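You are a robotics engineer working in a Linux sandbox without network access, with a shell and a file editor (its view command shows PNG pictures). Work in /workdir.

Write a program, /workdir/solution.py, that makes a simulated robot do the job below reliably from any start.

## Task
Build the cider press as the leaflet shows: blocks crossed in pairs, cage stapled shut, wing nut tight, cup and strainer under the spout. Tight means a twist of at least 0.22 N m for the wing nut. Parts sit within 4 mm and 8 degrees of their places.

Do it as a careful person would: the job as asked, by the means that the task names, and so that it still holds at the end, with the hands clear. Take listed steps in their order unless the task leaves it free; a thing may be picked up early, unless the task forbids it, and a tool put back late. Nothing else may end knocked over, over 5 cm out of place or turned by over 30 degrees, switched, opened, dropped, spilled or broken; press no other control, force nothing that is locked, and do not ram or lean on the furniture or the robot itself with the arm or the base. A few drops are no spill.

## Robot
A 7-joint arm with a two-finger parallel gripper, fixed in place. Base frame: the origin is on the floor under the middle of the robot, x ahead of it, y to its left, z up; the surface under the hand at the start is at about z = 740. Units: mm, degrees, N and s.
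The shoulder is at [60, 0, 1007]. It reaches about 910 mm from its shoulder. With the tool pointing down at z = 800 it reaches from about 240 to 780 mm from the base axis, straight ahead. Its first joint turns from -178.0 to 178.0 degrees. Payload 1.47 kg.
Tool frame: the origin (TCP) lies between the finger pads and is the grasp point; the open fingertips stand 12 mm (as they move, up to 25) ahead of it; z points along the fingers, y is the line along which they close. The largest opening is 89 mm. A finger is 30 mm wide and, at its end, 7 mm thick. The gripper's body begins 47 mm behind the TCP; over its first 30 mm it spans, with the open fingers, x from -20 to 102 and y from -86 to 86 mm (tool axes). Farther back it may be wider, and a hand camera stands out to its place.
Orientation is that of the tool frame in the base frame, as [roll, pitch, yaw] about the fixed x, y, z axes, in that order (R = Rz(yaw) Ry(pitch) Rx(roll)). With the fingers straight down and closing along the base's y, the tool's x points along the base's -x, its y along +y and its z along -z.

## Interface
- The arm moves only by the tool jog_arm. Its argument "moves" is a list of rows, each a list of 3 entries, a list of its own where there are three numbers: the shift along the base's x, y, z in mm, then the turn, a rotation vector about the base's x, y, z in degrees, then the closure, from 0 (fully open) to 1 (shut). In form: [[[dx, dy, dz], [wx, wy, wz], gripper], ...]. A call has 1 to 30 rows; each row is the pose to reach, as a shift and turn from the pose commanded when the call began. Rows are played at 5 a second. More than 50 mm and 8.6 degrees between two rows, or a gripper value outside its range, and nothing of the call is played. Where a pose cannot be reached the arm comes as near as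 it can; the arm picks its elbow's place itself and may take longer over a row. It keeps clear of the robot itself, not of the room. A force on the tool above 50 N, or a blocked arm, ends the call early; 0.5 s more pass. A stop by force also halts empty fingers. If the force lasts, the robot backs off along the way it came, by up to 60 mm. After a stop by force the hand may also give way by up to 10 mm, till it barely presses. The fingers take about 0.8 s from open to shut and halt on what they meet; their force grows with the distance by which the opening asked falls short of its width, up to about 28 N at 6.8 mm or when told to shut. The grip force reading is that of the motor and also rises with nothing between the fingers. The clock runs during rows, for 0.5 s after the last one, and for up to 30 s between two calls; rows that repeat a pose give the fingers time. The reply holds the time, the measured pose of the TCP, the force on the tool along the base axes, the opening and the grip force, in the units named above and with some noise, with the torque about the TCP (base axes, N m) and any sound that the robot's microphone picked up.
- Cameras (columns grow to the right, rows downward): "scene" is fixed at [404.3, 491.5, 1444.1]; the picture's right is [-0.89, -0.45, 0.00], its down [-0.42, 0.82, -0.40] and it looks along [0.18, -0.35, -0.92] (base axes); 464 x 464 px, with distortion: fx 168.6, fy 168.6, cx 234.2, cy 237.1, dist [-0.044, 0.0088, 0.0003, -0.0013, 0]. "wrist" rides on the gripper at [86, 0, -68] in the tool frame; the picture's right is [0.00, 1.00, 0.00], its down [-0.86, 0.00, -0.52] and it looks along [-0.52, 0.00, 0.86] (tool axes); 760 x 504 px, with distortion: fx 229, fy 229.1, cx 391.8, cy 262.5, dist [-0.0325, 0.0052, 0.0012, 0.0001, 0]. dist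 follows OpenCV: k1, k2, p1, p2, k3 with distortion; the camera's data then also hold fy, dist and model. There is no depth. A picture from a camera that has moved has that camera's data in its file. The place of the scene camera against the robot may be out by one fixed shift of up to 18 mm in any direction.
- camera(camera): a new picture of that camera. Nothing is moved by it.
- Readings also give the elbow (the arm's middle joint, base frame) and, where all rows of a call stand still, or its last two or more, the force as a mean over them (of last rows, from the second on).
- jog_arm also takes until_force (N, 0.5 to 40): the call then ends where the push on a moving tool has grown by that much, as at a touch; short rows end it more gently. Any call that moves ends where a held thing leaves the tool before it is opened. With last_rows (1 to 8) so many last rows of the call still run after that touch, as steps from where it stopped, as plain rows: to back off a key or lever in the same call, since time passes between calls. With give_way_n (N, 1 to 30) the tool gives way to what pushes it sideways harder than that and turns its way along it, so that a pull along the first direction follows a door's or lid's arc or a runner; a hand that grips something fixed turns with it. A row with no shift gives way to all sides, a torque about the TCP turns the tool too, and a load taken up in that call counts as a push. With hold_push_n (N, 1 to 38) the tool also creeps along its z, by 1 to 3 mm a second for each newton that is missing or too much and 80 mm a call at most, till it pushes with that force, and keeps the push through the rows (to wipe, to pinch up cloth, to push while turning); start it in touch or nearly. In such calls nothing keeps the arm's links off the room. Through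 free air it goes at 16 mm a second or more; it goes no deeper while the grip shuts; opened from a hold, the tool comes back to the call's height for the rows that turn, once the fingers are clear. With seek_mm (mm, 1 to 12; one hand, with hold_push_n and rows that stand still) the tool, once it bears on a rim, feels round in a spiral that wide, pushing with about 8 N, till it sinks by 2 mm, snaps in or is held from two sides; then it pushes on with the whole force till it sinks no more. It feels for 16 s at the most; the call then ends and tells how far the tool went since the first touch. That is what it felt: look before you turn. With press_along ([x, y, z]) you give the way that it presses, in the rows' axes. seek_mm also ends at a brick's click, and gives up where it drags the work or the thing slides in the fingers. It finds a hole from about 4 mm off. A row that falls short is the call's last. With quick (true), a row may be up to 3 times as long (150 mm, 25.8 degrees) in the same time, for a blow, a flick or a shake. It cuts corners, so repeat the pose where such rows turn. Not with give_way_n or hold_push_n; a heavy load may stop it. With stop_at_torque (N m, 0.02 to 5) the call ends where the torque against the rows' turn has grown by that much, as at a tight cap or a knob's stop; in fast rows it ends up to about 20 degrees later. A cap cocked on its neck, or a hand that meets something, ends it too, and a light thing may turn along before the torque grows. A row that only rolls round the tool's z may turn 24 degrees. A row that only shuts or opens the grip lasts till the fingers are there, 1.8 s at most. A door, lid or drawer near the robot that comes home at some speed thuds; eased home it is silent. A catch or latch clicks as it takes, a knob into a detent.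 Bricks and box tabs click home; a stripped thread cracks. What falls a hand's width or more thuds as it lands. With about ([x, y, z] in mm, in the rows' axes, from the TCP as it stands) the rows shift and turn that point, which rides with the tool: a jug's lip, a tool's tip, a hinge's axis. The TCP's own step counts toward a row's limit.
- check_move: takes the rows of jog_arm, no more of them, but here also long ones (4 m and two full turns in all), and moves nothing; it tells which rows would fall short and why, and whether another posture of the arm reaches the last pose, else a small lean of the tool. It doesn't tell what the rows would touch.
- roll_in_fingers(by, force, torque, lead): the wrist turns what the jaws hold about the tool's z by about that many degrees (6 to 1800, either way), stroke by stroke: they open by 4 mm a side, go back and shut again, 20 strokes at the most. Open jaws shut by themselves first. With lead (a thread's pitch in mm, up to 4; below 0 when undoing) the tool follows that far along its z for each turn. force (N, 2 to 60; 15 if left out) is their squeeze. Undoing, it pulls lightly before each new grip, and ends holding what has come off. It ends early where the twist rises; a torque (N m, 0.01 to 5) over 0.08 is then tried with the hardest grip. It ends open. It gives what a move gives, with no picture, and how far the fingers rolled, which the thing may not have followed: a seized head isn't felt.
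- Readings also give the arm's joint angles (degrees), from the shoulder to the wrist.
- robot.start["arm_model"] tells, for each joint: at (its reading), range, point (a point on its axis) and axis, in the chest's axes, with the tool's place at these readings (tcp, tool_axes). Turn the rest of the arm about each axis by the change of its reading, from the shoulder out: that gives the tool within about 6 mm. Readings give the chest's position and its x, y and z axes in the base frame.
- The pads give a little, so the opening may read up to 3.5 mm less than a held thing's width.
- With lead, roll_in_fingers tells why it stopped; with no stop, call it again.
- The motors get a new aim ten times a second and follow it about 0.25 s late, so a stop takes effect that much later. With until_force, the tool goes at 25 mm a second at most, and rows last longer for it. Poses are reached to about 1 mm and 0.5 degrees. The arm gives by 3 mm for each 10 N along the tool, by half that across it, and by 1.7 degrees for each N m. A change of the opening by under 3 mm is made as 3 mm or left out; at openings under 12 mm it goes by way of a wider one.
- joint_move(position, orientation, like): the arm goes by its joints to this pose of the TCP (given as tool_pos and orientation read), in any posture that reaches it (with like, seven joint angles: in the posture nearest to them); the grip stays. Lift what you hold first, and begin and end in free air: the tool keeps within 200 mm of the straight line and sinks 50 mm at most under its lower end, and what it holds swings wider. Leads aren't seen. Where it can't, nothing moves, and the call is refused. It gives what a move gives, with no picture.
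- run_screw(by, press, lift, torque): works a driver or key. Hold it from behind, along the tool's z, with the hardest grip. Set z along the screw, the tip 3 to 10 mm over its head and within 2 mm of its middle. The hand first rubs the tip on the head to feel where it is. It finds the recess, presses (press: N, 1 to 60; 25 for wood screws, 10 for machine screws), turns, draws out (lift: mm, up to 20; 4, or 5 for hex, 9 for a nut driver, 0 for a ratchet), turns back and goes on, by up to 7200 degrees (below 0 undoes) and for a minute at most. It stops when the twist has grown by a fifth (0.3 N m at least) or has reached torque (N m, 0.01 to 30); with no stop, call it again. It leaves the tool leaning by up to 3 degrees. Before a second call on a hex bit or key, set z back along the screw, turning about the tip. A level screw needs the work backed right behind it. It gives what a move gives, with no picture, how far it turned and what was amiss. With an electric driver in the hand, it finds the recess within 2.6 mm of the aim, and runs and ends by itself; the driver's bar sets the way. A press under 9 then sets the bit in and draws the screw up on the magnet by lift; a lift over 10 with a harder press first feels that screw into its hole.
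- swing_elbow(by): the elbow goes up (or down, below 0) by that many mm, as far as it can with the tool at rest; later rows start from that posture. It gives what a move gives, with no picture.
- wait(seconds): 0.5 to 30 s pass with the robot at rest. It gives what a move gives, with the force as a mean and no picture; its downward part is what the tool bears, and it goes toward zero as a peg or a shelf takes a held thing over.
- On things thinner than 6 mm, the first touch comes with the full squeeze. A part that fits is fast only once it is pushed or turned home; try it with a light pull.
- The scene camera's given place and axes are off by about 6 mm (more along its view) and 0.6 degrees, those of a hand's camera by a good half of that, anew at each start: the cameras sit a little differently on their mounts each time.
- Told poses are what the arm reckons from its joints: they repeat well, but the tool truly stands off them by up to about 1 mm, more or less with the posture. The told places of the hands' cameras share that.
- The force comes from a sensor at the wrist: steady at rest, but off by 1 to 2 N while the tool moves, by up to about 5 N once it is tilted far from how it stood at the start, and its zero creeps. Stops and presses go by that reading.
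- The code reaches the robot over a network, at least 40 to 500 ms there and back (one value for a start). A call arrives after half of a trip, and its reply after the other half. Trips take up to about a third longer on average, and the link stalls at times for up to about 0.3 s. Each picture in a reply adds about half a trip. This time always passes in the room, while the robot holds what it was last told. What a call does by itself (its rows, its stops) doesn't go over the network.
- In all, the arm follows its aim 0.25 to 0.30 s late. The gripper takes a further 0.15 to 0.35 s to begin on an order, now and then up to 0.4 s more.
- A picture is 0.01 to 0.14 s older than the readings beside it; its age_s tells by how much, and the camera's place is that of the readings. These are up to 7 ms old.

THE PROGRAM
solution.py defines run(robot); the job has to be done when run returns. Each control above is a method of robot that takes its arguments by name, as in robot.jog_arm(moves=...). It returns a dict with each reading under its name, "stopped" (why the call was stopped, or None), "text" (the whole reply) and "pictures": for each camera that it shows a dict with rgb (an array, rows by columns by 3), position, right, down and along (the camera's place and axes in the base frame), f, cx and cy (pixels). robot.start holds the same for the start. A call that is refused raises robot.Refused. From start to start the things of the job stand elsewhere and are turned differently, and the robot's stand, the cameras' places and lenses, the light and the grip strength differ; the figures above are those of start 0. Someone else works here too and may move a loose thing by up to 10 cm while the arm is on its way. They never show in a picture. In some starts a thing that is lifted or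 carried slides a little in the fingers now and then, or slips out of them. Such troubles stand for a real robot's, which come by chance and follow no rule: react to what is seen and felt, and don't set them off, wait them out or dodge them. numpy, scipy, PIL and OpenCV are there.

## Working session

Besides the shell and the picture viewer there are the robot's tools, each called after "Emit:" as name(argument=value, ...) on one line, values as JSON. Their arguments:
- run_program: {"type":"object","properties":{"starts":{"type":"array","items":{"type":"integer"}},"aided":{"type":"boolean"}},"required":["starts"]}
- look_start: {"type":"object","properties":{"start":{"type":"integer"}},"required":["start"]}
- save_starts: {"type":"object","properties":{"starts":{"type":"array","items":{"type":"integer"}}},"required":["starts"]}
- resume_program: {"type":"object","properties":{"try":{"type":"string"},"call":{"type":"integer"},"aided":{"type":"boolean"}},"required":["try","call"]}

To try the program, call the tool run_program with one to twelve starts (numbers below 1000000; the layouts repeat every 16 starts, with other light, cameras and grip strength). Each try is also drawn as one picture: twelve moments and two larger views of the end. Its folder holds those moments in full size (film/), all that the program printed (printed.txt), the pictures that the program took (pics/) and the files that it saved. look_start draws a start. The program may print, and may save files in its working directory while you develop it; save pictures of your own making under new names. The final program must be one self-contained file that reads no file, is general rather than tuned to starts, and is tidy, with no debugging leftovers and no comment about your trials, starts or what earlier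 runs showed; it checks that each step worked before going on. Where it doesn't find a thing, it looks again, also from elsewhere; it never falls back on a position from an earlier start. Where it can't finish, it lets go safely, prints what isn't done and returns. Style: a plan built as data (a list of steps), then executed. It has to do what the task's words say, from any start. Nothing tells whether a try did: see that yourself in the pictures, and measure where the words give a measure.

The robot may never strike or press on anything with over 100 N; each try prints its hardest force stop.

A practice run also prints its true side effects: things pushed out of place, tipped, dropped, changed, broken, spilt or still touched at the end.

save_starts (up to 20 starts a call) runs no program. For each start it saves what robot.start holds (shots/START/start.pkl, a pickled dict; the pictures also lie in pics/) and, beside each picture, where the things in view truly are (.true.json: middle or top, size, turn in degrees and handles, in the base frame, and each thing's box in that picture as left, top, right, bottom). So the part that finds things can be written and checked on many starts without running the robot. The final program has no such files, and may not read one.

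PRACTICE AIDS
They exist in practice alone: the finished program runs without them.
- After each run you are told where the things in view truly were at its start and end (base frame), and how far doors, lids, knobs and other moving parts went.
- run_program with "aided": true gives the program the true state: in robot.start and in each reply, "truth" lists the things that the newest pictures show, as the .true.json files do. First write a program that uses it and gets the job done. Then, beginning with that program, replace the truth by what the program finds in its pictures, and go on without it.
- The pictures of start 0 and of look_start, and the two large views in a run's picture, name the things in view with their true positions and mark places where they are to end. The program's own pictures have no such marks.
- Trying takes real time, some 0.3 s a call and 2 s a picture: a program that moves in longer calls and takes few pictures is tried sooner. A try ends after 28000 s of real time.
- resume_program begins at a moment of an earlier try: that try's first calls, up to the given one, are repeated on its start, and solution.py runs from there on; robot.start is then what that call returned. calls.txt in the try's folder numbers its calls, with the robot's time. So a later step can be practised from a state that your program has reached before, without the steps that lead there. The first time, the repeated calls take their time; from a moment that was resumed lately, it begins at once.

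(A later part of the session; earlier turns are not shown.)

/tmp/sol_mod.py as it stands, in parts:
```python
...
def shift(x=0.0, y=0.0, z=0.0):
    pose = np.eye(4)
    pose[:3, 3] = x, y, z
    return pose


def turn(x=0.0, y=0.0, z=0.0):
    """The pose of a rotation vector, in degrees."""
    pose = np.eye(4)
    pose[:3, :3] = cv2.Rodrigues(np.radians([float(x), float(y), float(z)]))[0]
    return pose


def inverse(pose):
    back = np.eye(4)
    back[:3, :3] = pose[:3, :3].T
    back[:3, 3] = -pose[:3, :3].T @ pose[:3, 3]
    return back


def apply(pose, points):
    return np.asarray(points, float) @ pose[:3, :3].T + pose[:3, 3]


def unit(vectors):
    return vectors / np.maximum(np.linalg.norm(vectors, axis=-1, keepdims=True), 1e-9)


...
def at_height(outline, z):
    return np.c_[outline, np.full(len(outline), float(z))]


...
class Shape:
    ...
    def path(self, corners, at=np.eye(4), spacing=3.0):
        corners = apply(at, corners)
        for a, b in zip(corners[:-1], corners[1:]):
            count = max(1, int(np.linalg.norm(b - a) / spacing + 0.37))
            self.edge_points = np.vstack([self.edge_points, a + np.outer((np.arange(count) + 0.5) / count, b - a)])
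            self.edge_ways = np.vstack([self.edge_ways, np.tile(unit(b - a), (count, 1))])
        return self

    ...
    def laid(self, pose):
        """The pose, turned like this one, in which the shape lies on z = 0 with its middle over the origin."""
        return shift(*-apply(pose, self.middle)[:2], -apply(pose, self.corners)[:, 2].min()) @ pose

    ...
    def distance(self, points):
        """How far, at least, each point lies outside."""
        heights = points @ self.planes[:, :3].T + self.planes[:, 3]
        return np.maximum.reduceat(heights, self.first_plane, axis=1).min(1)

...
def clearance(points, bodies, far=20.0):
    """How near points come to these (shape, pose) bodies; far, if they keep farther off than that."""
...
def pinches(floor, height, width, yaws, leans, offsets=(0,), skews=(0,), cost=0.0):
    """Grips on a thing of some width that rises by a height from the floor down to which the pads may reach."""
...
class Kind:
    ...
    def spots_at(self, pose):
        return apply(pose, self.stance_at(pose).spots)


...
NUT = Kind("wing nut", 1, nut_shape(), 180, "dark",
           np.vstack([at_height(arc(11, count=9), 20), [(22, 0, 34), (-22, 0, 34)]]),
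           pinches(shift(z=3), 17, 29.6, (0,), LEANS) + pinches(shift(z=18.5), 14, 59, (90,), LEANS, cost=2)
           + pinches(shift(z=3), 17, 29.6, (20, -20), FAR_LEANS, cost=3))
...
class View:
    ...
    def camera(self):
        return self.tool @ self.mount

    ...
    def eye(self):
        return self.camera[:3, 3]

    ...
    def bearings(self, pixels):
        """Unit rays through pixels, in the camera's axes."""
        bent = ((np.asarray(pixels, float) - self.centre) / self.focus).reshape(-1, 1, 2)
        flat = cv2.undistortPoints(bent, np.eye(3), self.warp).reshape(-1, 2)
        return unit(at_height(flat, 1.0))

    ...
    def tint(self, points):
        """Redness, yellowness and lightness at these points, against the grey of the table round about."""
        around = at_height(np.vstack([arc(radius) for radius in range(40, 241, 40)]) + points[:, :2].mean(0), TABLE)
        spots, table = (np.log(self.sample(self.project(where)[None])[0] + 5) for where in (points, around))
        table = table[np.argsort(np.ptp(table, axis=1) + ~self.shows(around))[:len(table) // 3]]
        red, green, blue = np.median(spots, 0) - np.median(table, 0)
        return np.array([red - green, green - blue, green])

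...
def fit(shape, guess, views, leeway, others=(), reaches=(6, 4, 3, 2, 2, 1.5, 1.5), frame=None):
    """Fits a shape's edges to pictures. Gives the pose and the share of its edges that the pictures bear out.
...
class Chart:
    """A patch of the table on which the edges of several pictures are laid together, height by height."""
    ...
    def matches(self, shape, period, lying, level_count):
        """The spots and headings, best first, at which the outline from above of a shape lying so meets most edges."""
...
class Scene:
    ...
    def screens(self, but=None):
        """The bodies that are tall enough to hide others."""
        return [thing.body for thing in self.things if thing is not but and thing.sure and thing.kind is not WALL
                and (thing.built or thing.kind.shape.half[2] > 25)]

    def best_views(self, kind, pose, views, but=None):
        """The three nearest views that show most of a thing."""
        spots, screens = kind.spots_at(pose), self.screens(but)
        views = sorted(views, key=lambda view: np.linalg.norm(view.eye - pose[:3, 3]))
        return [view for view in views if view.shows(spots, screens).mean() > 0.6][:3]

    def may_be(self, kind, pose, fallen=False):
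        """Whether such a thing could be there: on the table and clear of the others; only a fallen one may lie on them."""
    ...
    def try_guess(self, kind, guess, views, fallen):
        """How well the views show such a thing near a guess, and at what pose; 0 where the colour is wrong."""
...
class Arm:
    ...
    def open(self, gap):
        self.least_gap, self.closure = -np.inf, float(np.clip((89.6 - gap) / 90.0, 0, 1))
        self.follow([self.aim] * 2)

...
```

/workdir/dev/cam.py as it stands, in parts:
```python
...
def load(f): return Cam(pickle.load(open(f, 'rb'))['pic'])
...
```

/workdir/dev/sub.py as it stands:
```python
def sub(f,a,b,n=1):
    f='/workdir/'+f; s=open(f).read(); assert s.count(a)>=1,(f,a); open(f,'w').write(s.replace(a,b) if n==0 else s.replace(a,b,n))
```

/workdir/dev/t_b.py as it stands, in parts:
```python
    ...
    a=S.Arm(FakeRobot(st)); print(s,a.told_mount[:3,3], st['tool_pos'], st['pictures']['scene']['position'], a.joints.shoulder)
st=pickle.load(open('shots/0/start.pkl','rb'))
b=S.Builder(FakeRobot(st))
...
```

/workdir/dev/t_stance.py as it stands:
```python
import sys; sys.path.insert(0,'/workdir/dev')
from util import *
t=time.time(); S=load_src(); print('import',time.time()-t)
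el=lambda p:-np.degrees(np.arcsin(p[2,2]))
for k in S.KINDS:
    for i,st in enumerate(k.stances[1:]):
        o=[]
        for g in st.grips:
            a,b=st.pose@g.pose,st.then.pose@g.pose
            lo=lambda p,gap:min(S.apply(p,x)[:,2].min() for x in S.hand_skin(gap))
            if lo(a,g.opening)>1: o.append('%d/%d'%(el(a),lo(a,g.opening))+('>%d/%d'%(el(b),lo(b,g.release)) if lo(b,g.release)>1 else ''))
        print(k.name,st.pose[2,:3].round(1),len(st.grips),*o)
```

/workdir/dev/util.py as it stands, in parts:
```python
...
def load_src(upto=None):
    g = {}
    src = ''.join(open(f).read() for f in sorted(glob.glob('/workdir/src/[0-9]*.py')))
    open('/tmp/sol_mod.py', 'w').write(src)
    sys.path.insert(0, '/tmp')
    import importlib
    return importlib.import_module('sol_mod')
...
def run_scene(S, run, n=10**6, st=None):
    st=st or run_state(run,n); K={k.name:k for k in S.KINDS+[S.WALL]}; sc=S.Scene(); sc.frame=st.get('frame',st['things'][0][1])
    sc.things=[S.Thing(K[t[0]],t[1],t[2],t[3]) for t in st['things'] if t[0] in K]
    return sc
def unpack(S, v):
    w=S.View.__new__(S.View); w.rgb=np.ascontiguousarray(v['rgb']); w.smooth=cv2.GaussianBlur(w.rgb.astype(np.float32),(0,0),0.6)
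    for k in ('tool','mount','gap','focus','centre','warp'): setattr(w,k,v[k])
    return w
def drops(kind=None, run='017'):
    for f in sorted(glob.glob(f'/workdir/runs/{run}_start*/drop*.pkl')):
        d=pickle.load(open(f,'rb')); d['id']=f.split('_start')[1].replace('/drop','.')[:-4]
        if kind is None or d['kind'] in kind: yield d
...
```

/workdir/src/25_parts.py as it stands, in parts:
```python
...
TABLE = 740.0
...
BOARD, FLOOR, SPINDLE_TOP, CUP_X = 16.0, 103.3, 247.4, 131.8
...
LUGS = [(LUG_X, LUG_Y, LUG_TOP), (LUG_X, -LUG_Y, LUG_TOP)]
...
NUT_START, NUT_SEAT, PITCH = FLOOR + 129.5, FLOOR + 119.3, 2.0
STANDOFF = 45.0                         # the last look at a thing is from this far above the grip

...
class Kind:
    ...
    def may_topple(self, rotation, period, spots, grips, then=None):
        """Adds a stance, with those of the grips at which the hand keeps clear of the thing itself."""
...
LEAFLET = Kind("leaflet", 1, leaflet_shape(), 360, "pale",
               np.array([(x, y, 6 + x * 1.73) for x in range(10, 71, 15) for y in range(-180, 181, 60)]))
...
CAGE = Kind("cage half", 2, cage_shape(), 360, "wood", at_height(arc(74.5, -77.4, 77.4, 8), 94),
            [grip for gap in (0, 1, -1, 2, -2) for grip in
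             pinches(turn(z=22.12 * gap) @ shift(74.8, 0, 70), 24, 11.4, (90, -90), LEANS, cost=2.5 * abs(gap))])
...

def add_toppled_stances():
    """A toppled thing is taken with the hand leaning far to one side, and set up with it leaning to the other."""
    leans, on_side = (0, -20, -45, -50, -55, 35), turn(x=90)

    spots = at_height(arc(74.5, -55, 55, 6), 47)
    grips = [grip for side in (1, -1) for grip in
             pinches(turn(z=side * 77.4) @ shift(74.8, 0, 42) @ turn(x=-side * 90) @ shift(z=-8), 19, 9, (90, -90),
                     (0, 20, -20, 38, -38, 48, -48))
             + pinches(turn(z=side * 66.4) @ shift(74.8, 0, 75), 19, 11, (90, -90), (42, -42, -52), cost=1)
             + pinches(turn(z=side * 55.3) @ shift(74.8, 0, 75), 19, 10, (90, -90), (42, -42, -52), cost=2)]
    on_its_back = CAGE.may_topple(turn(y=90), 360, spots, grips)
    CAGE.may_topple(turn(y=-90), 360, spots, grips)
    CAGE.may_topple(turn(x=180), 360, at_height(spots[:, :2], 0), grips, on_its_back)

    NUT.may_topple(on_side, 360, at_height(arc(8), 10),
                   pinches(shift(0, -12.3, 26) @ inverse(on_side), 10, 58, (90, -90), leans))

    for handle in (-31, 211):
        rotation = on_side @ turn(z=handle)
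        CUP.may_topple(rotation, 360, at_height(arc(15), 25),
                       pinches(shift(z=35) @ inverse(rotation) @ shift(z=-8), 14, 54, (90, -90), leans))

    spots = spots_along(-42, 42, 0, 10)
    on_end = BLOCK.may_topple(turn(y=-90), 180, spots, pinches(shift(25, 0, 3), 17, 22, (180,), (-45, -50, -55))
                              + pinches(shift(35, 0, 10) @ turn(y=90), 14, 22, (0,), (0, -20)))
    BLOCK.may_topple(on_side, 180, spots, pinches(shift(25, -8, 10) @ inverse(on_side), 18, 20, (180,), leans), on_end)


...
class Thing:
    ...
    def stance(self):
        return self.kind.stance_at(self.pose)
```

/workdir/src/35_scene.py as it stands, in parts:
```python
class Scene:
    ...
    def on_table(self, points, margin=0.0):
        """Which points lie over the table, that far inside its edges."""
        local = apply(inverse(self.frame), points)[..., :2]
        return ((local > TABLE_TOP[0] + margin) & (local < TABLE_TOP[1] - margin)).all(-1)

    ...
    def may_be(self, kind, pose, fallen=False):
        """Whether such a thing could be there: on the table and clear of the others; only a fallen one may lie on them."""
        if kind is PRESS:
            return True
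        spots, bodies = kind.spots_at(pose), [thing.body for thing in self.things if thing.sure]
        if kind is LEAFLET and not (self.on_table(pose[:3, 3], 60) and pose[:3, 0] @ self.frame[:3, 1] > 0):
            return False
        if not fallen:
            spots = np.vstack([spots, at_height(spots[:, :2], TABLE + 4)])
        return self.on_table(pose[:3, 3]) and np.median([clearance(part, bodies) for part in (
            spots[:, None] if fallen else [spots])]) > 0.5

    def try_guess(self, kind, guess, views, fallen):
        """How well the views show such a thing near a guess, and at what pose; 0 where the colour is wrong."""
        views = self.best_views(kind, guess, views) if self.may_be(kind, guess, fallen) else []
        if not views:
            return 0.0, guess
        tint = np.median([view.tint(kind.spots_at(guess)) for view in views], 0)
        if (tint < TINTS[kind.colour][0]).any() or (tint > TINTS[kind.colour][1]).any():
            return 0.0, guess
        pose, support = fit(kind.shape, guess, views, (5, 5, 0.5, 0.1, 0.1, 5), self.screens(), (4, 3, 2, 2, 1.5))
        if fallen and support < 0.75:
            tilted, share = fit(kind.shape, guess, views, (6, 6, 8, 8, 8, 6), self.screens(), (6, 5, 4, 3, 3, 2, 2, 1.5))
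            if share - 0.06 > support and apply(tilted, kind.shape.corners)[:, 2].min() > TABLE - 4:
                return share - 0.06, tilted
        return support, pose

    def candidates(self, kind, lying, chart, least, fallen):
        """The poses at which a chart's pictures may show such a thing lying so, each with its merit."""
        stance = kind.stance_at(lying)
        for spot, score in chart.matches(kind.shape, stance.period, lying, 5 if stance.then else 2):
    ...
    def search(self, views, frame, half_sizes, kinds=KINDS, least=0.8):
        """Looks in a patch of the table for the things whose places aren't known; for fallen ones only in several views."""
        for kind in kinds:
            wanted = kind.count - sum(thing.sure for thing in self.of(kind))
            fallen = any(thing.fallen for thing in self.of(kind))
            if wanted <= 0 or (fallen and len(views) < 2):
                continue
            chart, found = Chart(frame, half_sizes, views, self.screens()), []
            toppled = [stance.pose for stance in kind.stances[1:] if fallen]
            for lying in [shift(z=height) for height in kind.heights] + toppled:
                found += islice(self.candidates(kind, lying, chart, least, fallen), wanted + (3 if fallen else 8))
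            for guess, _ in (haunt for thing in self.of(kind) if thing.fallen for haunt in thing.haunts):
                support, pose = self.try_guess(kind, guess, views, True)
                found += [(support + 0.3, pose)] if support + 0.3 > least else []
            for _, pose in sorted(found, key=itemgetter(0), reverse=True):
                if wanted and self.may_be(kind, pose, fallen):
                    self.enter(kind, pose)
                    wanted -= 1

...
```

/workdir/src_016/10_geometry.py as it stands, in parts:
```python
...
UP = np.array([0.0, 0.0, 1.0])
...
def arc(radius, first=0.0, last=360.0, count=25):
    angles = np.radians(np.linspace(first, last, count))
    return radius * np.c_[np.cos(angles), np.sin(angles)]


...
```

View /workdir/view/a.png

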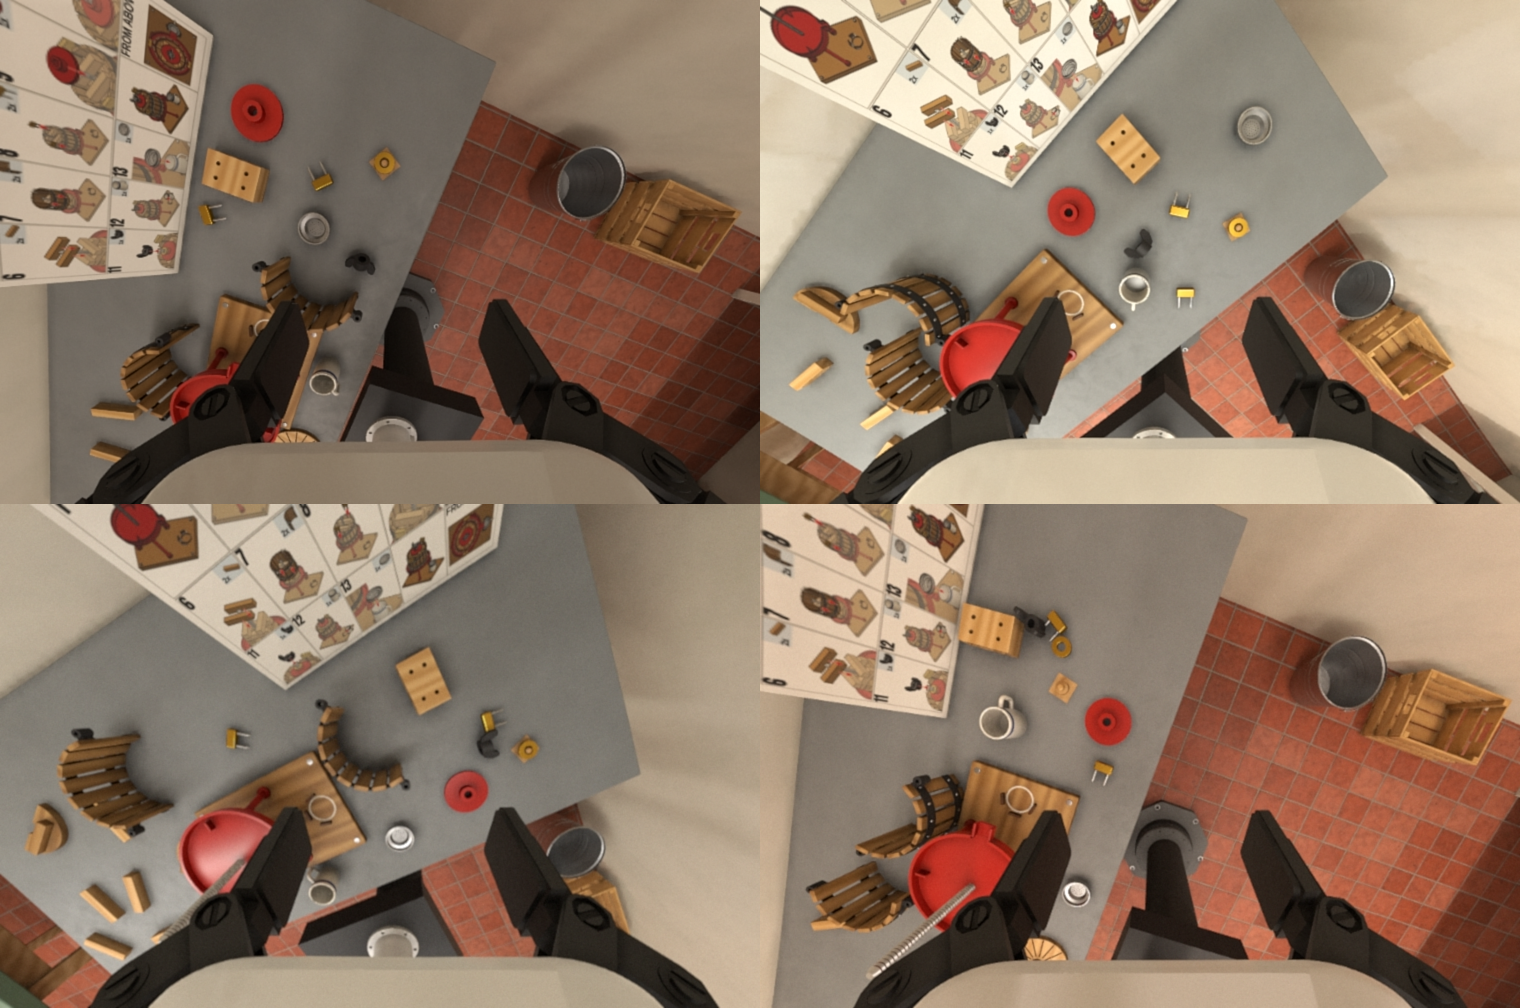

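```bash
cd /workdir && cat > /tmp/t.py <<'E'
import sys; sys.path.insert(0,'/workdir/dev')
from util import *
from scipy.spatial import ConvexHull
S=load_src(); np.set_printoptions(precision=2,suppress=True,linewidth=160)
for K in (S.NUT,S.CUP):
    sh=K.shape; rng=np.random.default_rng(0)
    P=sh.middle+(rng.random((200000,3))*2-1)*sh.half; P=P[sh.distance(P)<0]
    if K is S.NUT: P=P[np.hypot(P[:,0],P[:,1])>7.6]
    else: P=P[(np.hypot(P[:,0],P[:,1])>23.9)|(P[:,2]<4)]
    com=P.mean(0); print(K.name,'com',com)
    # settle random orientations by descending the height of the com
    D=S.unit(rng.normal(size=(400,3))); C=sh.corners-com
    h=lambda D:(C@D.T).max(0)
    for it in range(1500):
        T=S.unit(D+rng.normal(size=D.shape)*0.03); b=h(T)<h(D); D[b]=T[b]
    D[:,0]=abs(D[:,0]); D[:,1]=abs(D[:,1]); out=[]
    for d in D:
        for o in out:
            if o[0]@d>0.995: o[1]+=1; break
        else: out.append([d,1])
    for d,n in sorted(out,key=lambda o:-o[1]): print('  down',d,n,'h %.1f'%h(d[None])[0])
# fit the fallen nuts from all orientations
for d in drops(['wing nut']):
    if d['id'] not in ('1.00','11.00','2.00'): continue
    views=[unpack(S,v) for v in d['views']]; u={'1.00':(361,262),'11.00':(379,243),'2.00':(487,241)}[d['id']]
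    v=views[0]; r=v.camera[:3,:3]@v.bearings([u])[0]; p=v.eye+r*(753-v.eye[2])/r[2]; res=[]
    for dn in [(0,1,0),(0.35,0.93,0),(-0.35,0.93,0),(0,0.8,0.6),(0.3,0.9,0.3),(-0.3,0.9,0.3)]:
        R=np.eye(4); R[:3,:3]=S.Rotation.align_vectors([[0,0,-1]],[dn])[0].as_matrix(); L=S.NUT.shape.laid(R)
        for yaw in range(0,360,20):
            pose,sup=S.fit(S.NUT.shape,S.shift(*p[:2],740)@S.turn(z=yaw)@L,views,(6,6,3,10,10,15),(),(6,5,4,3,3,2,2,1.5)); res.append((sup,pose))
    res.sort(key=lambda r:-r[0])
    for sup,pose in res[:3]: print(d['id'],'%.2f'%sup,'down',-pose[2,:3],'low %.1f'%(S.apply(pose,S.NUT.shape.corners)[:,2].min()-740), views[0].tint(S.NUT.spots_at(pose)))
E
python3 /tmp/t.py
```

```text
wing nut com [ 0.01 -0.05 13.91]
  down [ 0.37  0.93 -0.  ] 152 h 14.7
  down [ 0.  0. -1.] 87 h 13.9
  down [0.   0.82 0.58] 85 h 15.6
  down [0.13 0.99 0.  ] 59 h 14.7
  down [0. 0. 1.] 17 h 21.4
cup com [ 2.4  -0.06 21.88]
  down [0.52 0.86 0.  ] 100 h 25.8
  down [ 0.  0. -1.] 79 h 21.9
  down [ 0.39  0.92 -0.  ] 61 h 25.9
  down [0. 0. 1.] 56 h 32.1
  down [ 0.14  0.99 -0.  ] 39 h 26.5
  down [0.79 0.61 0.  ] 21 h 37.4
  down [0.61 0.8  0.  ] 20 h 29.5
  down [ 0.92  0.38 -0.  ] 13 h 43.2
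  down [0.99 0.13 0.  ] 11 h 46.0
1.00 0.78 down [0.02 0.8  0.6 ] low -0.0 [ 0.05  0.04 -1.11]
1.00 0.78 down [-0.03  0.81  0.58] low 0.3 [ 0.05  0.04 -1.1 ]
1.00 0.78 down [0.02 0.81 0.58] low 0.4 [ 0.05  0.04 -1.11]
11.00 0.82 down [ 0.28  0.96 -0.01] low -2.0 [ 0.03  0.02 -1.03]
11.00 0.81 down [ 0.28  0.96 -0.02] low -2.3 [ 0.03  0.02 -1.02]
11.00 0.81 down [ 0.32  0.95 -0.03] low -2.3 [ 0.02  0.02 -0.99]
2.00 0.77 down [ 0.33  0.95 -0.01] low -0.4 [ 0.02  0.02 -0.72]
2.00 0.76 down [ 0.34  0.94 -0.02] low -1.2 [ 0.01  0.02 -0.72]
2.00 0.76 down [ 0.36  0.93 -0.02] low -1.1 [ 0.01  0.02 -0.72]
```

```bash
cd /workdir && cat dev/sub.py && python3 - <<'E'
import sys; sys.path.insert(0,'dev')
from sub import sub
f='src/25_parts.py'
sub(f,'''    CAGE.may_topple(turn(y=-90), 360, spots, grips)
''','''    for rotation in (turn(y=90) @ turn(z=11), turn(y=90) @ turn(z=-11), turn(y=-90)):
        CAGE.may_topple(rotation, 360, spots, grips)
''')
sub(f,'''    NUT.may_topple(on_side, 360, at_height(arc(8), 10),
                   pinches(shift(0, -12.3, 26) @ inverse(on_side), 10, 58, (90, -90), leans))

    for handle in (-31, 211):
''','''    def topple_nut(rotation, then=None):
        lying = NUT.shape.laid(rotation)
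        floor = inverse(lying) @ shift(*apply(lying, 25 * UP)[:2], 2.5)
        return NUT.may_topple(rotation, 360, at_height(arc(8), 10), pinches(floor, 10, 58, (90, -90), leans), then)
    topple_nut(on_side @ turn(z=22))
    topple_nut(on_side @ turn(z=-22))
    topple_nut(turn(x=125), topple_nut(on_side))

    for handle in (-31, 90, 211):
''')
sub(f,'''}



def add_toppled''','''}


def add_toppled''')
E
python3 dev/t_stance.py
export OMP_NUM_THREADS=1 OPENBLAS_NUM_THREADS=1
(timeout 560 python3 dev/t_fall.py "wing nut,cup,cage half" view/a.png > /tmp/o1.txt 2>&1 & sleep 1; timeout 560 python3 dev/t_fall.py "strainer,pressure plate,half-moon board,drain disc" view/b.png > /tmp/o2.txt 2>&1; wait); cat /tmp/o1.txt /tmp/o2.txt | cut -c1-170
```

```text
def sub(f,a,b,n=1):
    f='/workdir/'+f; s=open(f).read(); assert s.count(a)>=1,(f,a); open(f,'w').write(s.replace(a,b) if n==0 else s.replace(a,b,n))
import 1.9068303108215332
cage half [-1.  0.  0.] 52 77/51 66/51 66/51 50/51 50/51>38/1 40/39 40/51>48/20 77/51 66/51>20/20 66/51 50/51>38/21 50/51 40/39>48/20 40/51 37/21>48/74 37/11>48/74 46/21>38/74 33/7>48/74 40/7>38/74 77/51 66/51>20/20 66/51 50/51>38/21 50/51 40/39>48/20 40/51 77/51 66/51 66/51 50/51 50/51>38/1 40/39 40/51>48/20 37/11>48/74 46/21>38/74 37/21>48/74 40/7>38/74 33/7>48/74
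cage half [-1.   0.2  0. ] 52 88/69 69/69 69/69 51/69 51/69>38/1 41/57 41/69>48/20 88/69 69/69>20/20 69/69 51/69>38/21 51/69 41/57>48/20 41/69 40/38>48/74 40/27>48/74 50/37>38/74 37/21>48/74 37/11>48/74 46/21>38/74 66/34 59/34>20/20 59/34 46/34>38/21 46/34 37/23>48/20 37/33 66/34 59/34 59/34 46/34 46/34>38/1 37/23 37/33>48/20 40/6>38/74 33/7>48/74
cage half [-1.  -0.2  0. ] 52 66/34 59/34 59/34 46/34 46/34>38/1 37/23 37/33>48/20 66/34 59/34>20/20 59/34 46/34>38/21 46/34 37/23>48/20 37/33 33/7>48/74 40/6>38/74 88/69 69/69>20/20 69/69 51/69>38/21 51/69 41/57>48/20 41/69 88/69 69/69 69/69 51/69 51/69>38/1 41/57 41/69>48/20 40/27>48/74 50/37>38/74 40/38>48/74 37/11>48/74 46/21>38/74 37/21>48/74
cage half [1. 0. 0.] 52 40/7>38/74 33/7>48/74 33/7>48/74 40/7>38/74
cage half [ 0.  0. -1.] 52 19/30>66/52 38/31>50/52 48/30>40/39 38/11>50/52 48/30>40/52 38/11>50/52 48/30>40/52 19/30>66/52 38/31>50/52 48/30>40/39
cup [-0.5  0.9  0. ] 12 90/24 70/23 45/22>45/6 39/21>50/15 35/21>55/15 55/22 90/24 70/23 45/22 40/21 35/21 55/22>35/14
cup [1. 0. 0.] 12 90/24 70/23 45/22>45/6 40/21>50/15 35/21>55/15 55/23 90/24 70/23 45/22 40/21 35/21 55/23>35/14
cup [-0.5 -0.9  0. ] 12 90/24 70/23 45/22>45/6 40/21>50/15 35/21>55/15 55/22 90/24 70/23 45/22 40/21 35/21 55/22>35/14
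block [1. 0. 0.] 5 45/47>45/2 50/54>40/2 55/54>35/2 90/86 70/85
block [0. 1. 0.] 6 90/4 70/3 45/3>45/47 40/3>50/53 35/3>55/53 55/3
wing nut [0.4 0.9 0. ] 12 90/8 70/7 45/6 40/5>50/5 35/5>55/6 55/6 90/8 70/7 45/6 40/5 35/5 55/6>35/3
wing nut [-0.4  0.9  0. ] 12 90/8 70/7 45/6 40/5>50/5 35/5>55/6 55/6 90/8 70/7 45/6 40/5 35/5 54/6>35/3
wing nut [0. 1. 0.] 12 90/8 70/7 45/6 40/5>50/5 35/5>55/6 55/6 90/8 70/7 45/6 40/5 35/5 55/6>35/3
wing nut [ 0.   0.8 -0.6] 12 89/8>54/2 70/7>74/7 45/6>79/11 39/5>75/10 35/5>70/9 54/6 89/8>54/2 70/7>35/5 45/6 39/5 35/5 54/6>89/12
0.00   wing nut         5s stance 0 tilt 0 at [ 277. -279.  758.]
0.01   cup              3s NOT FOUND | true [(array([187.,   6., 751.]), 135)] at [ 324. -241.]
0.13   cage half        7s stance 1 tilt 3 at [ 574. -549.  777.] | true [ 577. -549.  778.] tilt 90 off 3
0.14   cage half        13s stance 1 tilt 0 at [726.  76. 778.] | true [728.  77. 778.] tilt 90 off 3
1.00   wing nut         4s stance 4 tilt 0 at [ 275. -396.  754.]
1.01   cup              3s NOT FOUND | true [] at [ 225. -241.]
1.13   cage half        5s stance 5 tilt 0 at [815. -50. 787.]
1.14   cage half        11s stance 2 tilt 0 at [ 322. -281.  779.]
11.00  wing nut         5s NOT FOUND | true [] at [ 494. -398.]
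11.01  cup              3s stance 1 tilt 0 at [ 495. -450.  761.] | true [ 478. -447.  776.] tilt 90 off 23
11.14  cage half        5s NOT FOUND | true [(array([336., 413., 753.]), 0), (array([663., 153., 753.]), 0), (array([547., 181., 787.]), 0), (array([ 819., -231.,  781.])
2.00   wing nut         6s stance 1 tilt 0 at [ 433. -382.  755.]
2.01   cup              5s NOT FOUND | true [(array([213., 173.,  21.]), 90)] at [325. -59.]
2.13   cage half        16s stance 3 tilt 0 at [657. 314. 776.]
2.14   cage half        9s stance 2 tilt 0 at [ 615. -104.  778.]
3.00   wing nut         6s stance 0 tilt 0 at [ 227. -342.  757.]
3.01   cup              5s stance 1 tilt 19 at [ 399. -167.  766.] | true [ 400. -165.  767.] tilt 108 off 2
3.13   cage half        15s stance 2 tilt 4 at [661. -36. 774.] | true [661. -34. 778.] tilt 90 off 4
3.14   cage half        16s stance 2 tilt 0 at [664. -36. 778.] | true [664. -35. 778.] tilt 90 off 1
5.00   wing nut         4s NOT FOUND | true [] at [ 306. -680.]
5.13   cage half        17s stance 2 tilt 0 at [589.  82. 778.] | true [586.  84. 778.] tilt 90 off 4
5.14   cage half        8s stance 2 tilt 0 at [589.  82. 777.] | true [586.  84. 778.] tilt 90 off 4
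7.00   wing nut         5s stance 0 tilt 0 at [ 458. -408.  758.]
7.01   cup              3s NOT FOUND | true [(array([-577., -939.,   27.]), 180)] at [ 237. -159.]
7.13   cage half        17s stance 2 tilt 0 at [632.  83. 778.] | true [632.  83. 778.] tilt 90 off 0
7.14   cage half        5s stance 5 tilt 0 at [ 438. -314.  787.] | true [ 437. -314.  787.] tilt 180 off 1
9.00   wing nut         4s stance 0 tilt 1 at [ 362. -187.  757.]
9.01   cup              3s NOT FOUND | true [(array([ 19385.,  -2172., -59989.]), 91)] at [ 575. -162.]
9.13   cage half        9s stance 1 tilt 0 at [804.  21. 778.] | true [802.  20. 778.] tilt 90 off 2
9.14   cage half        6s stance 0 tilt 2 at [ 498. -463.  790.] | true [ 497. -462.  790.] tilt 2 off 2
0.02   strainer         1s NOT FOUND | true [] at [ 565. -286.]
0.03   pressure plate   0s stance 0 tilt 0 at [ 361. -288.  749.] | true [ 363. -288.  749.] tilt 0 off 2
0.05   half-moon board  1s NOT FOUND | true [(array([242., 635.,  13.]), 180)] at [372. 340.]
0.12   drain disc       0s stance 0 tilt 0 at [410. 275. 752.] | true [411. 275. 752.] tilt 0 off 2
1.02   strainer         1s stance 0 tilt 0 at [ 360. -318.  749.]
1.03   pressure plate   0s stance 0 tilt 0 at [ 424. -441.  749.]
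1.05   half-moon board  1s stance 0 tilt 0 at [269. 333. 753.]
1.06   half-moon board  1s stance 0 tilt 0 at [269. 333. 753.]
1.12   drain disc       0s stance 0 tilt 7 at [280. 118. 760.]
11.02  strainer         1s NOT FOUND | true [] at [ 453. -436.]
11.03  pressure plate   0s stance 0 tilt 0 at [ 541. -251.  749.] | true [ 539. -250.  749.] tilt 0 off 2
11.05  half-moon board  1s stance 0 tilt 0 at [338. 412. 753.] | true [336. 413. 753.] tilt 0 off 2
11.06  half-moon board  1s stance 0 tilt 0 at [665. 151. 753.] | true [663. 153. 753.] tilt 0 off 2
11.12  drain disc       0s stance 0 tilt 0 at [367. 223. 752.] | true [365. 224. 752.] tilt 0 off 2
2.02   strainer         0s stance 0 tilt 0 at [ 302. -143.  748.]
2.03   pressure plate   0s stance 0 tilt 0 at [ 344. -334.  749.] | true [ 342. -334.  749.] tilt 0 off 2
2.05   half-moon board  1s stance 0 tilt 11 at [482. 244. 763.] | true [482. 244. 761.] tilt 12 off 2
2.12   drain disc       0s stance 0 tilt 8 at [323. 274. 762.]
3.02   strainer         0s stance 0 tilt 0 at [ 198. -268.  749.]
3.03   pressure plate   0s stance 0 tilt 0 at [ 399. -355.  749.] | true [ 399. -355.  749.] tilt 0 off 1
3.05   half-moon board  1s stance 0 tilt 0 at [272. 453. 753.] | true [272. 454. 753.] tilt 0 off 1
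3.12   drain disc       0s stance 0 tilt 7 at [314. 204. 761.] | true [315. 205. 761.] tilt 8 off 2
5.02   strainer         0s stance 0 tilt 0 at [ 294. -123.  748.] | true [ 292. -122.  748.] tilt 0 off 2
5.03   pressure plate   0s stance 0 tilt 0 at [ 284. -557.  749.] | true [ 284. -556.  749.] tilt 0 off 1
5.05   half-moon board  1s stance 0 tilt 0 at [544. 363. 753.] | true [541. 365. 753.] tilt 0 off 4
5.12   drain disc       0s stance 0 tilt 0 at [321.  21. 752.] | true [319.  22. 752.] tilt 0 off 2
7.02   strainer         0s stance 0 tilt 0 at [ 276. -245.  748.]
7.03   pressure plate   0s stance 0 tilt 0 at [ 410. -324.  749.] | true [ 410. -323.  749.] tilt 0 off 1
7.05   half-moon board  1s stance 0 tilt 0 at [306. 402. 753.] | true [306. 403. 753.] tilt 0 off 2
7.12   drain disc       0s stance 0 tilt 7 at [288. 215. 760.] | true [288. 216. 760.] tilt 7 off 2
9.03   pressure plate   0s stance 0 tilt 0 at [ 506. -505.  749.] | true [ 505. -503.  749.] tilt 0 off 2
9.05   half-moon board  1s stance 0 tilt 0 at [400. 320. 752.] | true [397. 320. 753.] tilt 0 off 3
9.06   half-moon board  1s stance 0 tilt 0 at [558. 362. 752.] | true [555. 363. 753.] tilt 0 off 3
9.12   drain disc       0s stance 0 tilt 0 at [356. 153. 752.] | true [355. 153. 752.] tilt 0 off 1
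```

```bash
cd /workdir && cat > /tmp/t.py <<'E'
import sys; sys.path.insert(0,'/workdir/dev')
from util import *
S=load_src(); np.set_printoptions(precision=2,suppress=True,linewidth=160)
K={k.name:k for k in S.KINDS}
for d in drops():
    if d['id'] not in ('11.00','11.01','0.14','9.13'): continue
    kind=K[d['kind']]; sc=run_scene(S,None,st=d['state']); views=[unpack(S,v) for v in d['views']]
    ch=S.Chart(S.shift(*d['at'][:2],740),(300,300),views,sc.screens()); print(d['id'],len(views))
    for i,st in enumerate(kind.stances):
        for spot,score in list(ch.matches(kind.shape,st.period,st.pose,5 if st.then else 2))[:3]:
            for a in (0,180):
                g=spot@S.turn(z=a)@st.pose; sup,p=sc.try_guess(kind,g,views,True)
                if sup>0.4 or (d['id']=='11.00' and a==0): print(' ',i,a,spot[:2,3],'%.2f'%score,'sup %.2f'%sup,sc.may_be(kind,g,True),len(sc.best_views(kind,g,views)),views[0].tint(kind.spots_at(g)),p[2,:3])
E
python3 /tmp/t.py
```

```text
0.14 3
  1 0 [726.33  76.74] 0.69 sup 0.64 True 3 [ 0.34  0.5  -0.19] [-1.  0. -0.]
  1 180 [726.33  76.74] 0.69 sup 0.60 True 3 [ 0.34  0.5  -0.19] [-1. -0.  0.]
  2 0 [730.33  78.74] 0.73 sup 0.53 True 3 [ 0.34  0.51 -0.2 ] [-0.98  0.19  0.  ]
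  2 180 [730.33  78.74] 0.73 sup 0.54 True 3 [ 0.3   0.42 -0.4 ] [-1.   -0.04 -0.  ]
  3 0 [730.33  78.74] 0.74 sup 0.56 True 3 [ 0.34  0.51 -0.2 ] [-0.99 -0.13 -0.01]
  3 180 [730.33  78.74] 0.74 sup 0.49 True 3 [ 0.3   0.41 -0.41] [-1.    0.04  0.01]
11.00 3
  0 0 [ 582.4 -271.7] 0.68 sup 0.00 True 3 [ 1.11  0.12 -0.94] [0. 0. 1.]
  0 0 [ 354.4 -477.7] 0.66 sup 0.00 True 3 [0.23 0.87 0.16] [0. 0. 1.]
  0 0 [ 466.4 -599.7] 0.41 sup 0.00 True 3 [ 0.04  0.04 -0.09] [0. 0. 1.]
  1 0 [ 482.4 -595.7] 0.51 sup 0.00 True 3 [0.04 0.04 0.01] [0.37 0.93 0.  ]
  1 0 [ 452.4 -323.7] 0.48 sup 0.00 False 0 [ 0.04  0.01 -0.82] [0.37 0.93 0.  ]
  1 0 [ 604.4 -411.7] 0.48 sup 0.00 False 3 [0.25 0.42 0.12] [0.37 0.93 0.  ]
  2 0 [ 466.4 -609.7] 0.50 sup 0.00 True 3 [ 0.04  0.02 -0.2 ] [-0.37  0.93  0.  ]
  2 0 [ 604.4 -431.7] 0.50 sup 0.00 False 3 [0.25 0.45 0.11] [-0.37  0.93  0.  ]
  2 0 [ 604.4 -417.7] 0.48 sup 0.00 False 3 [0.25 0.44 0.11] [-0.37  0.93  0.  ]
  3 0 [ 448.4 -323.7] 0.55 sup 0.00 False 0 [ 0.03  0.   -0.7 ] [0. 1. 0.]
  3 0 [ 460.4 -613.7] 0.45 sup 0.00 True 3 [ 0.04  0.03 -0.19] [0. 1. 0.]
  3 0 [ 596.4 -281.7] 0.40 sup 0.00 True 3 [ 1.12  0.13 -0.98] [0. 1. 0.]
  4 0 [ 694.4 -263.7] 0.57 sup 0.00 False 0 [ 0.33  0.11 -0.14] [ 0.    0.82 -0.57]
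  4 0 [ 558.4 -131.7] 0.57 sup 0.00 True 3 [ 0.3   0.43 -0.18] [ 0.    0.82 -0.57]
  4 0 [ 558.4 -157.7] 0.55 sup 0.00 True 3 [ 0.25  0.41 -0.06] [ 0.    0.82 -0.57]
11.01 3
  1 0 [ 495.5  -450.18] 0.72 sup 0.77 True 3 [-0.02 -0.02  0.52] [-0.52  0.86  0.  ]
  2 180 [ 485.5  -440.18] 0.63 sup 0.48 True 3 [-0.02 -0.02  0.52] [ 0.99 -0.11 -0.1 ]
  3 0 [ 475.5  -450.18] 0.64 sup 0.68 True 3 [-0.02 -0.03  0.52] [-0.52 -0.86  0.  ]
  3 0 [ 495.5  -442.18] 0.63 sup 0.48 True 3 [-0.02 -0.01  0.52] [-0.56 -0.82 -0.11]
9.13 3
  1 0 [804.47  19.75] 0.77 sup 0.77 True 3 [ 0.32  0.52 -0.17] [-1. -0.  0.]
  1 180 [804.47  19.75] 0.77 sup 0.78 True 3 [ 0.32  0.52 -0.17] [-1.  0. -0.]
  2 0 [804.47  23.75] 0.69 sup 0.58 True 3 [ 0.32  0.52 -0.16] [-1.    0.07  0.  ]
  2 180 [804.47  23.75] 0.69 sup 0.73 True 3 [ 0.31  0.47 -0.29] [-1.    0.02 -0.  ]
  3 0 [806.47  25.75] 0.69 sup 0.62 True 3 [ 0.33  0.52 -0.18] [-1.   -0.06 -0.01]
  3 180 [806.47  25.75] 0.69 sup 0.46 True 3 [ 0.3   0.41 -0.52] [-0.99 -0.1   0.02]
```

```bash
cd /workdir && python3 - <<'E'
import sys; sys.path.insert(0,'dev')
from sub import sub
import pickle
print(pickle.load(open('shots/0/start.pkl','rb')).keys())
f='src/35_scene.py'
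sub(f,'''        spots, bodies = kind.spots_at(pose), [thing.body for thing in self.things if thing.sure]
        if kind is LEAFLET and not (self.on_table(pose[:3, 3], 60) and pose[:3, 0] @ self.frame[:3, 1] > 0):
            return False
        if not fallen:
            spots = np.vstack([spots, at_height(spots[:, :2], TABLE + 4)])
        return self.on_table(pose[:3, 3]) and np.median([clearance(part, bodies) for part in (
            spots[:, None] if fallen else [spots])]) > 0.5
''','''        if kind is LEAFLET and not (self.on_table(pose[:3, 3], 60) and pose[:3, 0] @ self.frame[:3, 1] > 0):
            return False
        spots, bodies = kind.spots_at(pose), [thing.body for thing in self.things if thing.sure]
        if fallen:
            inner = (spots + at_height(spots[:, :2], apply(pose, kind.shape.corners)[:, 2].min())) / 2
            room = np.median([clearance(point[None], bodies) for point in inner])
        else:
            room = clearance(np.vstack([spots, at_height(spots[:, :2], TABLE + 4)]), bodies)
        return self.on_table(pose[:3, 3]) and room > 0.5
''')
sub(f,'''            if share - 0.06 > support and apply(tilted, kind.shape.corners)[:, 2].min() > TABLE - 4:
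                return share - 0.06, tilted
        return support, pose
''','''            if share - 0.06 > support and apply(tilted, kind.shape.corners)[:, 2].min() > TABLE - 4:
                pose, support = tilted, share - 0.06
        if fallen and kind is CAGE:     # its top and bottom look much alike, but for the dark lugs
            lugs = apply(pose @ shift(z=-8), LUGS)
            support -= 0.2 * max(np.median([view.tint(lugs)[2] for view in views]) + 0.6, 0)
        return support, pose
''')
sub(f,'''            toppled = [stance.pose for stance in kind.stances[1:] if fallen]
            for lying in [shift(z=height) for height in kind.heights] + toppled:
''','''            ways = [shift(z=height) for height in kind.heights + (LEDGES if fallen else ())]
            for lying in ways + [stance.pose for stance in kind.stances[1:] if fallen]:
''')
sub('src/25_parts.py','''STANDOFF = 45.0 ''','''LEDGES = (BOARD, *(FLOOR + z for z in (4, 20, 36, 56, 76, 96)))     # heights at which a fallen thing may lie on the press
STANDOFF = 45.0 ''')
E
export OMP_NUM_THREADS=1 OPENBLAS_NUM_THREADS=1
(timeout 560 python3 dev/t_fall.py "cage half" view/a.png > /tmp/o1.txt 2>&1 & sleep 1; timeout 560 python3 dev/t_fall.py "block,staple,washer,wing nut" view/b.png > /tmp/o2.txt 2>&1; wait); cat /tmp/o1.txt /tmp/o2.txt | cut -c1-130
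```

```text
dict_keys(['stopped', 'text', 't', 'tool_pos', 'orientation', 'wrist_force', 'torque', 'finger_gap', 'gripper_force', 'joint angles', 'elbow', 'chest position', 'chest axes', 'pictures', 'arm_model'])
0.13   cage half        12s stance 1 tilt 3 at [ 574. -549.  777.] | true [ 577. -549.  778.] tilt 90 off 3
0.14   cage half        19s stance 1 tilt 0 at [726.  76. 778.] | true [728.  77. 778.] tilt 90 off 3
1.13   cage half        11s stance 5 tilt 0 at [815. -50. 787.]
1.14   cage half        15s stance 2 tilt 0 at [ 322. -281.  779.]
11.14  cage half        11s NOT FOUND | true [(array([336., 413., 753.]), 0), (array([663., 153., 753.]), 0), (array([547., 181., 
2.13   cage half        22s stance 3 tilt 0 at [657. 314. 776.]
2.14   cage half        15s stance 2 tilt 0 at [ 615. -104.  778.]
3.13   cage half        21s stance 2 tilt 4 at [661. -36. 774.] | true [661. -34. 778.] tilt 90 off 4
3.14   cage half        19s stance 2 tilt 0 at [664. -36. 778.] | true [664. -35. 778.] tilt 90 off 1
5.13   cage half        22s stance 2 tilt 0 at [589.  82. 778.] | true [586.  84. 778.] tilt 90 off 4
5.14   cage half        11s stance 2 tilt 0 at [589.  82. 777.] | true [586.  84. 778.] tilt 90 off 4
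7.13   cage half        21s stance 2 tilt 0 at [632.  83. 778.] | true [632.  83. 778.] tilt 90 off 0
7.14   cage half        8s stance 5 tilt 0 at [ 438. -314.  787.] | true [ 437. -314.  787.] tilt 180 off 1
9.13   cage half        12s stance 1 tilt 0 at [804.  21. 778.] | true [802.  20. 778.] tilt 90 off 2
9.14   cage half        9s stance 0 tilt 2 at [ 498. -463.  790.] | true [ 497. -462.  790.] tilt 2 off 2
0.00   wing nut         7s stance 0 tilt 0 at [ 277. -279.  758.]
0.04   washer           2s stance 0 tilt 0 at [ 302. -382.  751.] | true [ 303. -382.  750.] tilt 0 off 1
0.07   block            6s stance 2 tilt 0 at [530. 246. 751.] | true [532. 246. 751.] tilt 90 off 2
0.08   block            4s stance 0 tilt 0 at [493. 446. 750.] | true [494. 447. 750.] tilt 0 off 1
0.09   block            5s stance 0 tilt 0 at [246. 504. 750.] | true [247. 503. 750.] tilt 0 off 1
0.10   staple           3s stance 0 tilt 0 at [ 376. -437.  746.] | true [ 378. -437.  746.] tilt 90 off 2
0.11   staple           3s stance 0 tilt 0 at [654.  -8. 746.] | true [655.  -8. 746.] tilt 90 off 1
1.00   wing nut         7s stance 4 tilt 0 at [ 275. -396.  754.]
1.04   washer           2s NOT FOUND | true [] at [ 373. -507.]
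1.07   block            4s stance 2 tilt 2 at [262. 330. 755.]
1.08   block            4s stance 0 tilt 0 at [271. 404. 750.]
1.09   block            4s stance 0 tilt 0 at [590. 250. 750.]
1.10   staple           3s stance 0 tilt 0 at [ 434. -342.  746.]
1.11   staple           3s stance 0 tilt 0 at [ 325. -424.  746.]
11.00  wing nut         6s NOT FOUND | true [] at [ 494. -398.]
11.04  washer           2s stance 0 tilt 0 at [ 430. -513.  742.] | true [ 429. -511.  742.] tilt 0 off 2
11.07  block            6s stance 0 tilt 0 at [330. 505. 750.] | true [327. 506. 750.] tilt 0 off 3
11.08  block            5s stance 0 tilt 0 at [484. 301. 750.] | true [482. 302. 750.] tilt 0 off 2
11.09  block            4s stance 0 tilt 0 at [484. 302. 750.] | true [482. 302. 750.] tilt 0 off 2
11.10  staple           2s NOT FOUND | true [(array([ 247., -354.,  758.]), 90)] at [ 397. -261.]
2.00   wing nut         8s stance 1 tilt 0 at [ 433. -382.  755.]
2.04   washer           2s stance 0 tilt 0 at [ 358. -471.  742.] | true [ 356. -472.  742.] tilt 0 off 2
2.07   block            8s stance 2 tilt 8 at [489. 243. 755.] | true [-27. 311.  11.] tilt 90 off 908
2.08   block            6s stance 0 tilt 0 at [366. 367. 750.] | true [365. 367. 750.] tilt 180 off 1
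2.09   block            6s stance 0 tilt 7 at [365. 367. 752.]
2.10   staple           3s stance 0 tilt 0 at [644.  59. 746.]
3.00   wing nut         8s stance 0 tilt 0 at [ 227. -342.  757.]
3.04   washer           2s stance 0 tilt 0 at [ 287. -380.  743.] | true [ 288. -380.  742.] tilt 180 off 1
3.08   block            5s stance 2 tilt 24 at [297. 302. 759.] | true [298. 303. 758.] tilt 75 off 2
3.09   block            5s stance 2 tilt 0 at [250. 534. 751.] | true [250. 535. 751.] tilt 90 off 1
3.10   staple           3s stance 0 tilt 0 at [ 255. -519.  746.] | true [ 255. -519.  746.] tilt 90 off 0
3.11   staple           3s stance 0 tilt 0 at [ 380. -450.  746.] | true [ 381. -449.  746.] tilt 90 off 1
5.00   wing nut         6s NOT FOUND | true [] at [ 306. -680.]
5.04   washer           2s stance 0 tilt 0 at [ 339. -544.  742.] | true [ 337. -542.  746.] tilt 11 off 5
5.07   block            6s stance 0 tilt 0 at [509. 268. 750.] | true [507. 270. 750.] tilt 0 off 3
5.08   block            7s stance 0 tilt 0 at [510. 269. 750.] | true [507. 270. 750.] tilt 0 off 3
5.09   block            4s stance 0 tilt 0 at [509. 269. 750.] | true [507. 270. 750.] tilt 0 off 3
5.10   staple           3s stance 0 tilt 0 at [ 346. -456.  746.] | true [ 344. -454.  746.] tilt 90 off 3
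7.00   wing nut         7s stance 0 tilt 0 at [ 458. -408.  758.]
7.04   washer           1s stance 0 tilt 0 at [ 210. -385.  742.] | true [ 209. -384.  742.] tilt 180 off 1
7.07   block            5s stance 0 tilt 0 at [342. 336. 750.]
7.08   block            4s stance 2 tilt 0 at [443. 314. 751.] | true [443. 315. 751.] tilt 90 off 1
7.09   block            4s stance 2 tilt 0 at [341. 337. 751.] | true [341. 337. 750.] tilt 180 off 1
7.10   staple           3s stance 0 tilt 0 at [586.  -3. 746.] | true [586.  -2. 746.] tilt 90 off 1
7.11   staple           3s stance 0 tilt 0 at [ 323. -430.  746.] | true [ 322. -430.  746.] tilt 90 off 1
9.00   wing nut         6s stance 0 tilt 1 at [ 362. -187.  757.]
9.04   washer           2s stance 0 tilt 0 at [ 558. -350.  742.] | true [ 557. -349.  742.] tilt 0 off 1
9.08   block            5s stance 0 tilt 0 at [474. 307. 750.] | true [472. 307. 750.] tilt 0 off 2
9.10   staple           3s stance 0 tilt 0 at [ 352. -395.  746.] | true [ 351. -393.  746.] tilt 90 off 2
9.11   staple           3s stance 0 tilt 0 at [ 532. -361.  746.] | true [ 530. -359.  747.] tilt 93 off 2
```

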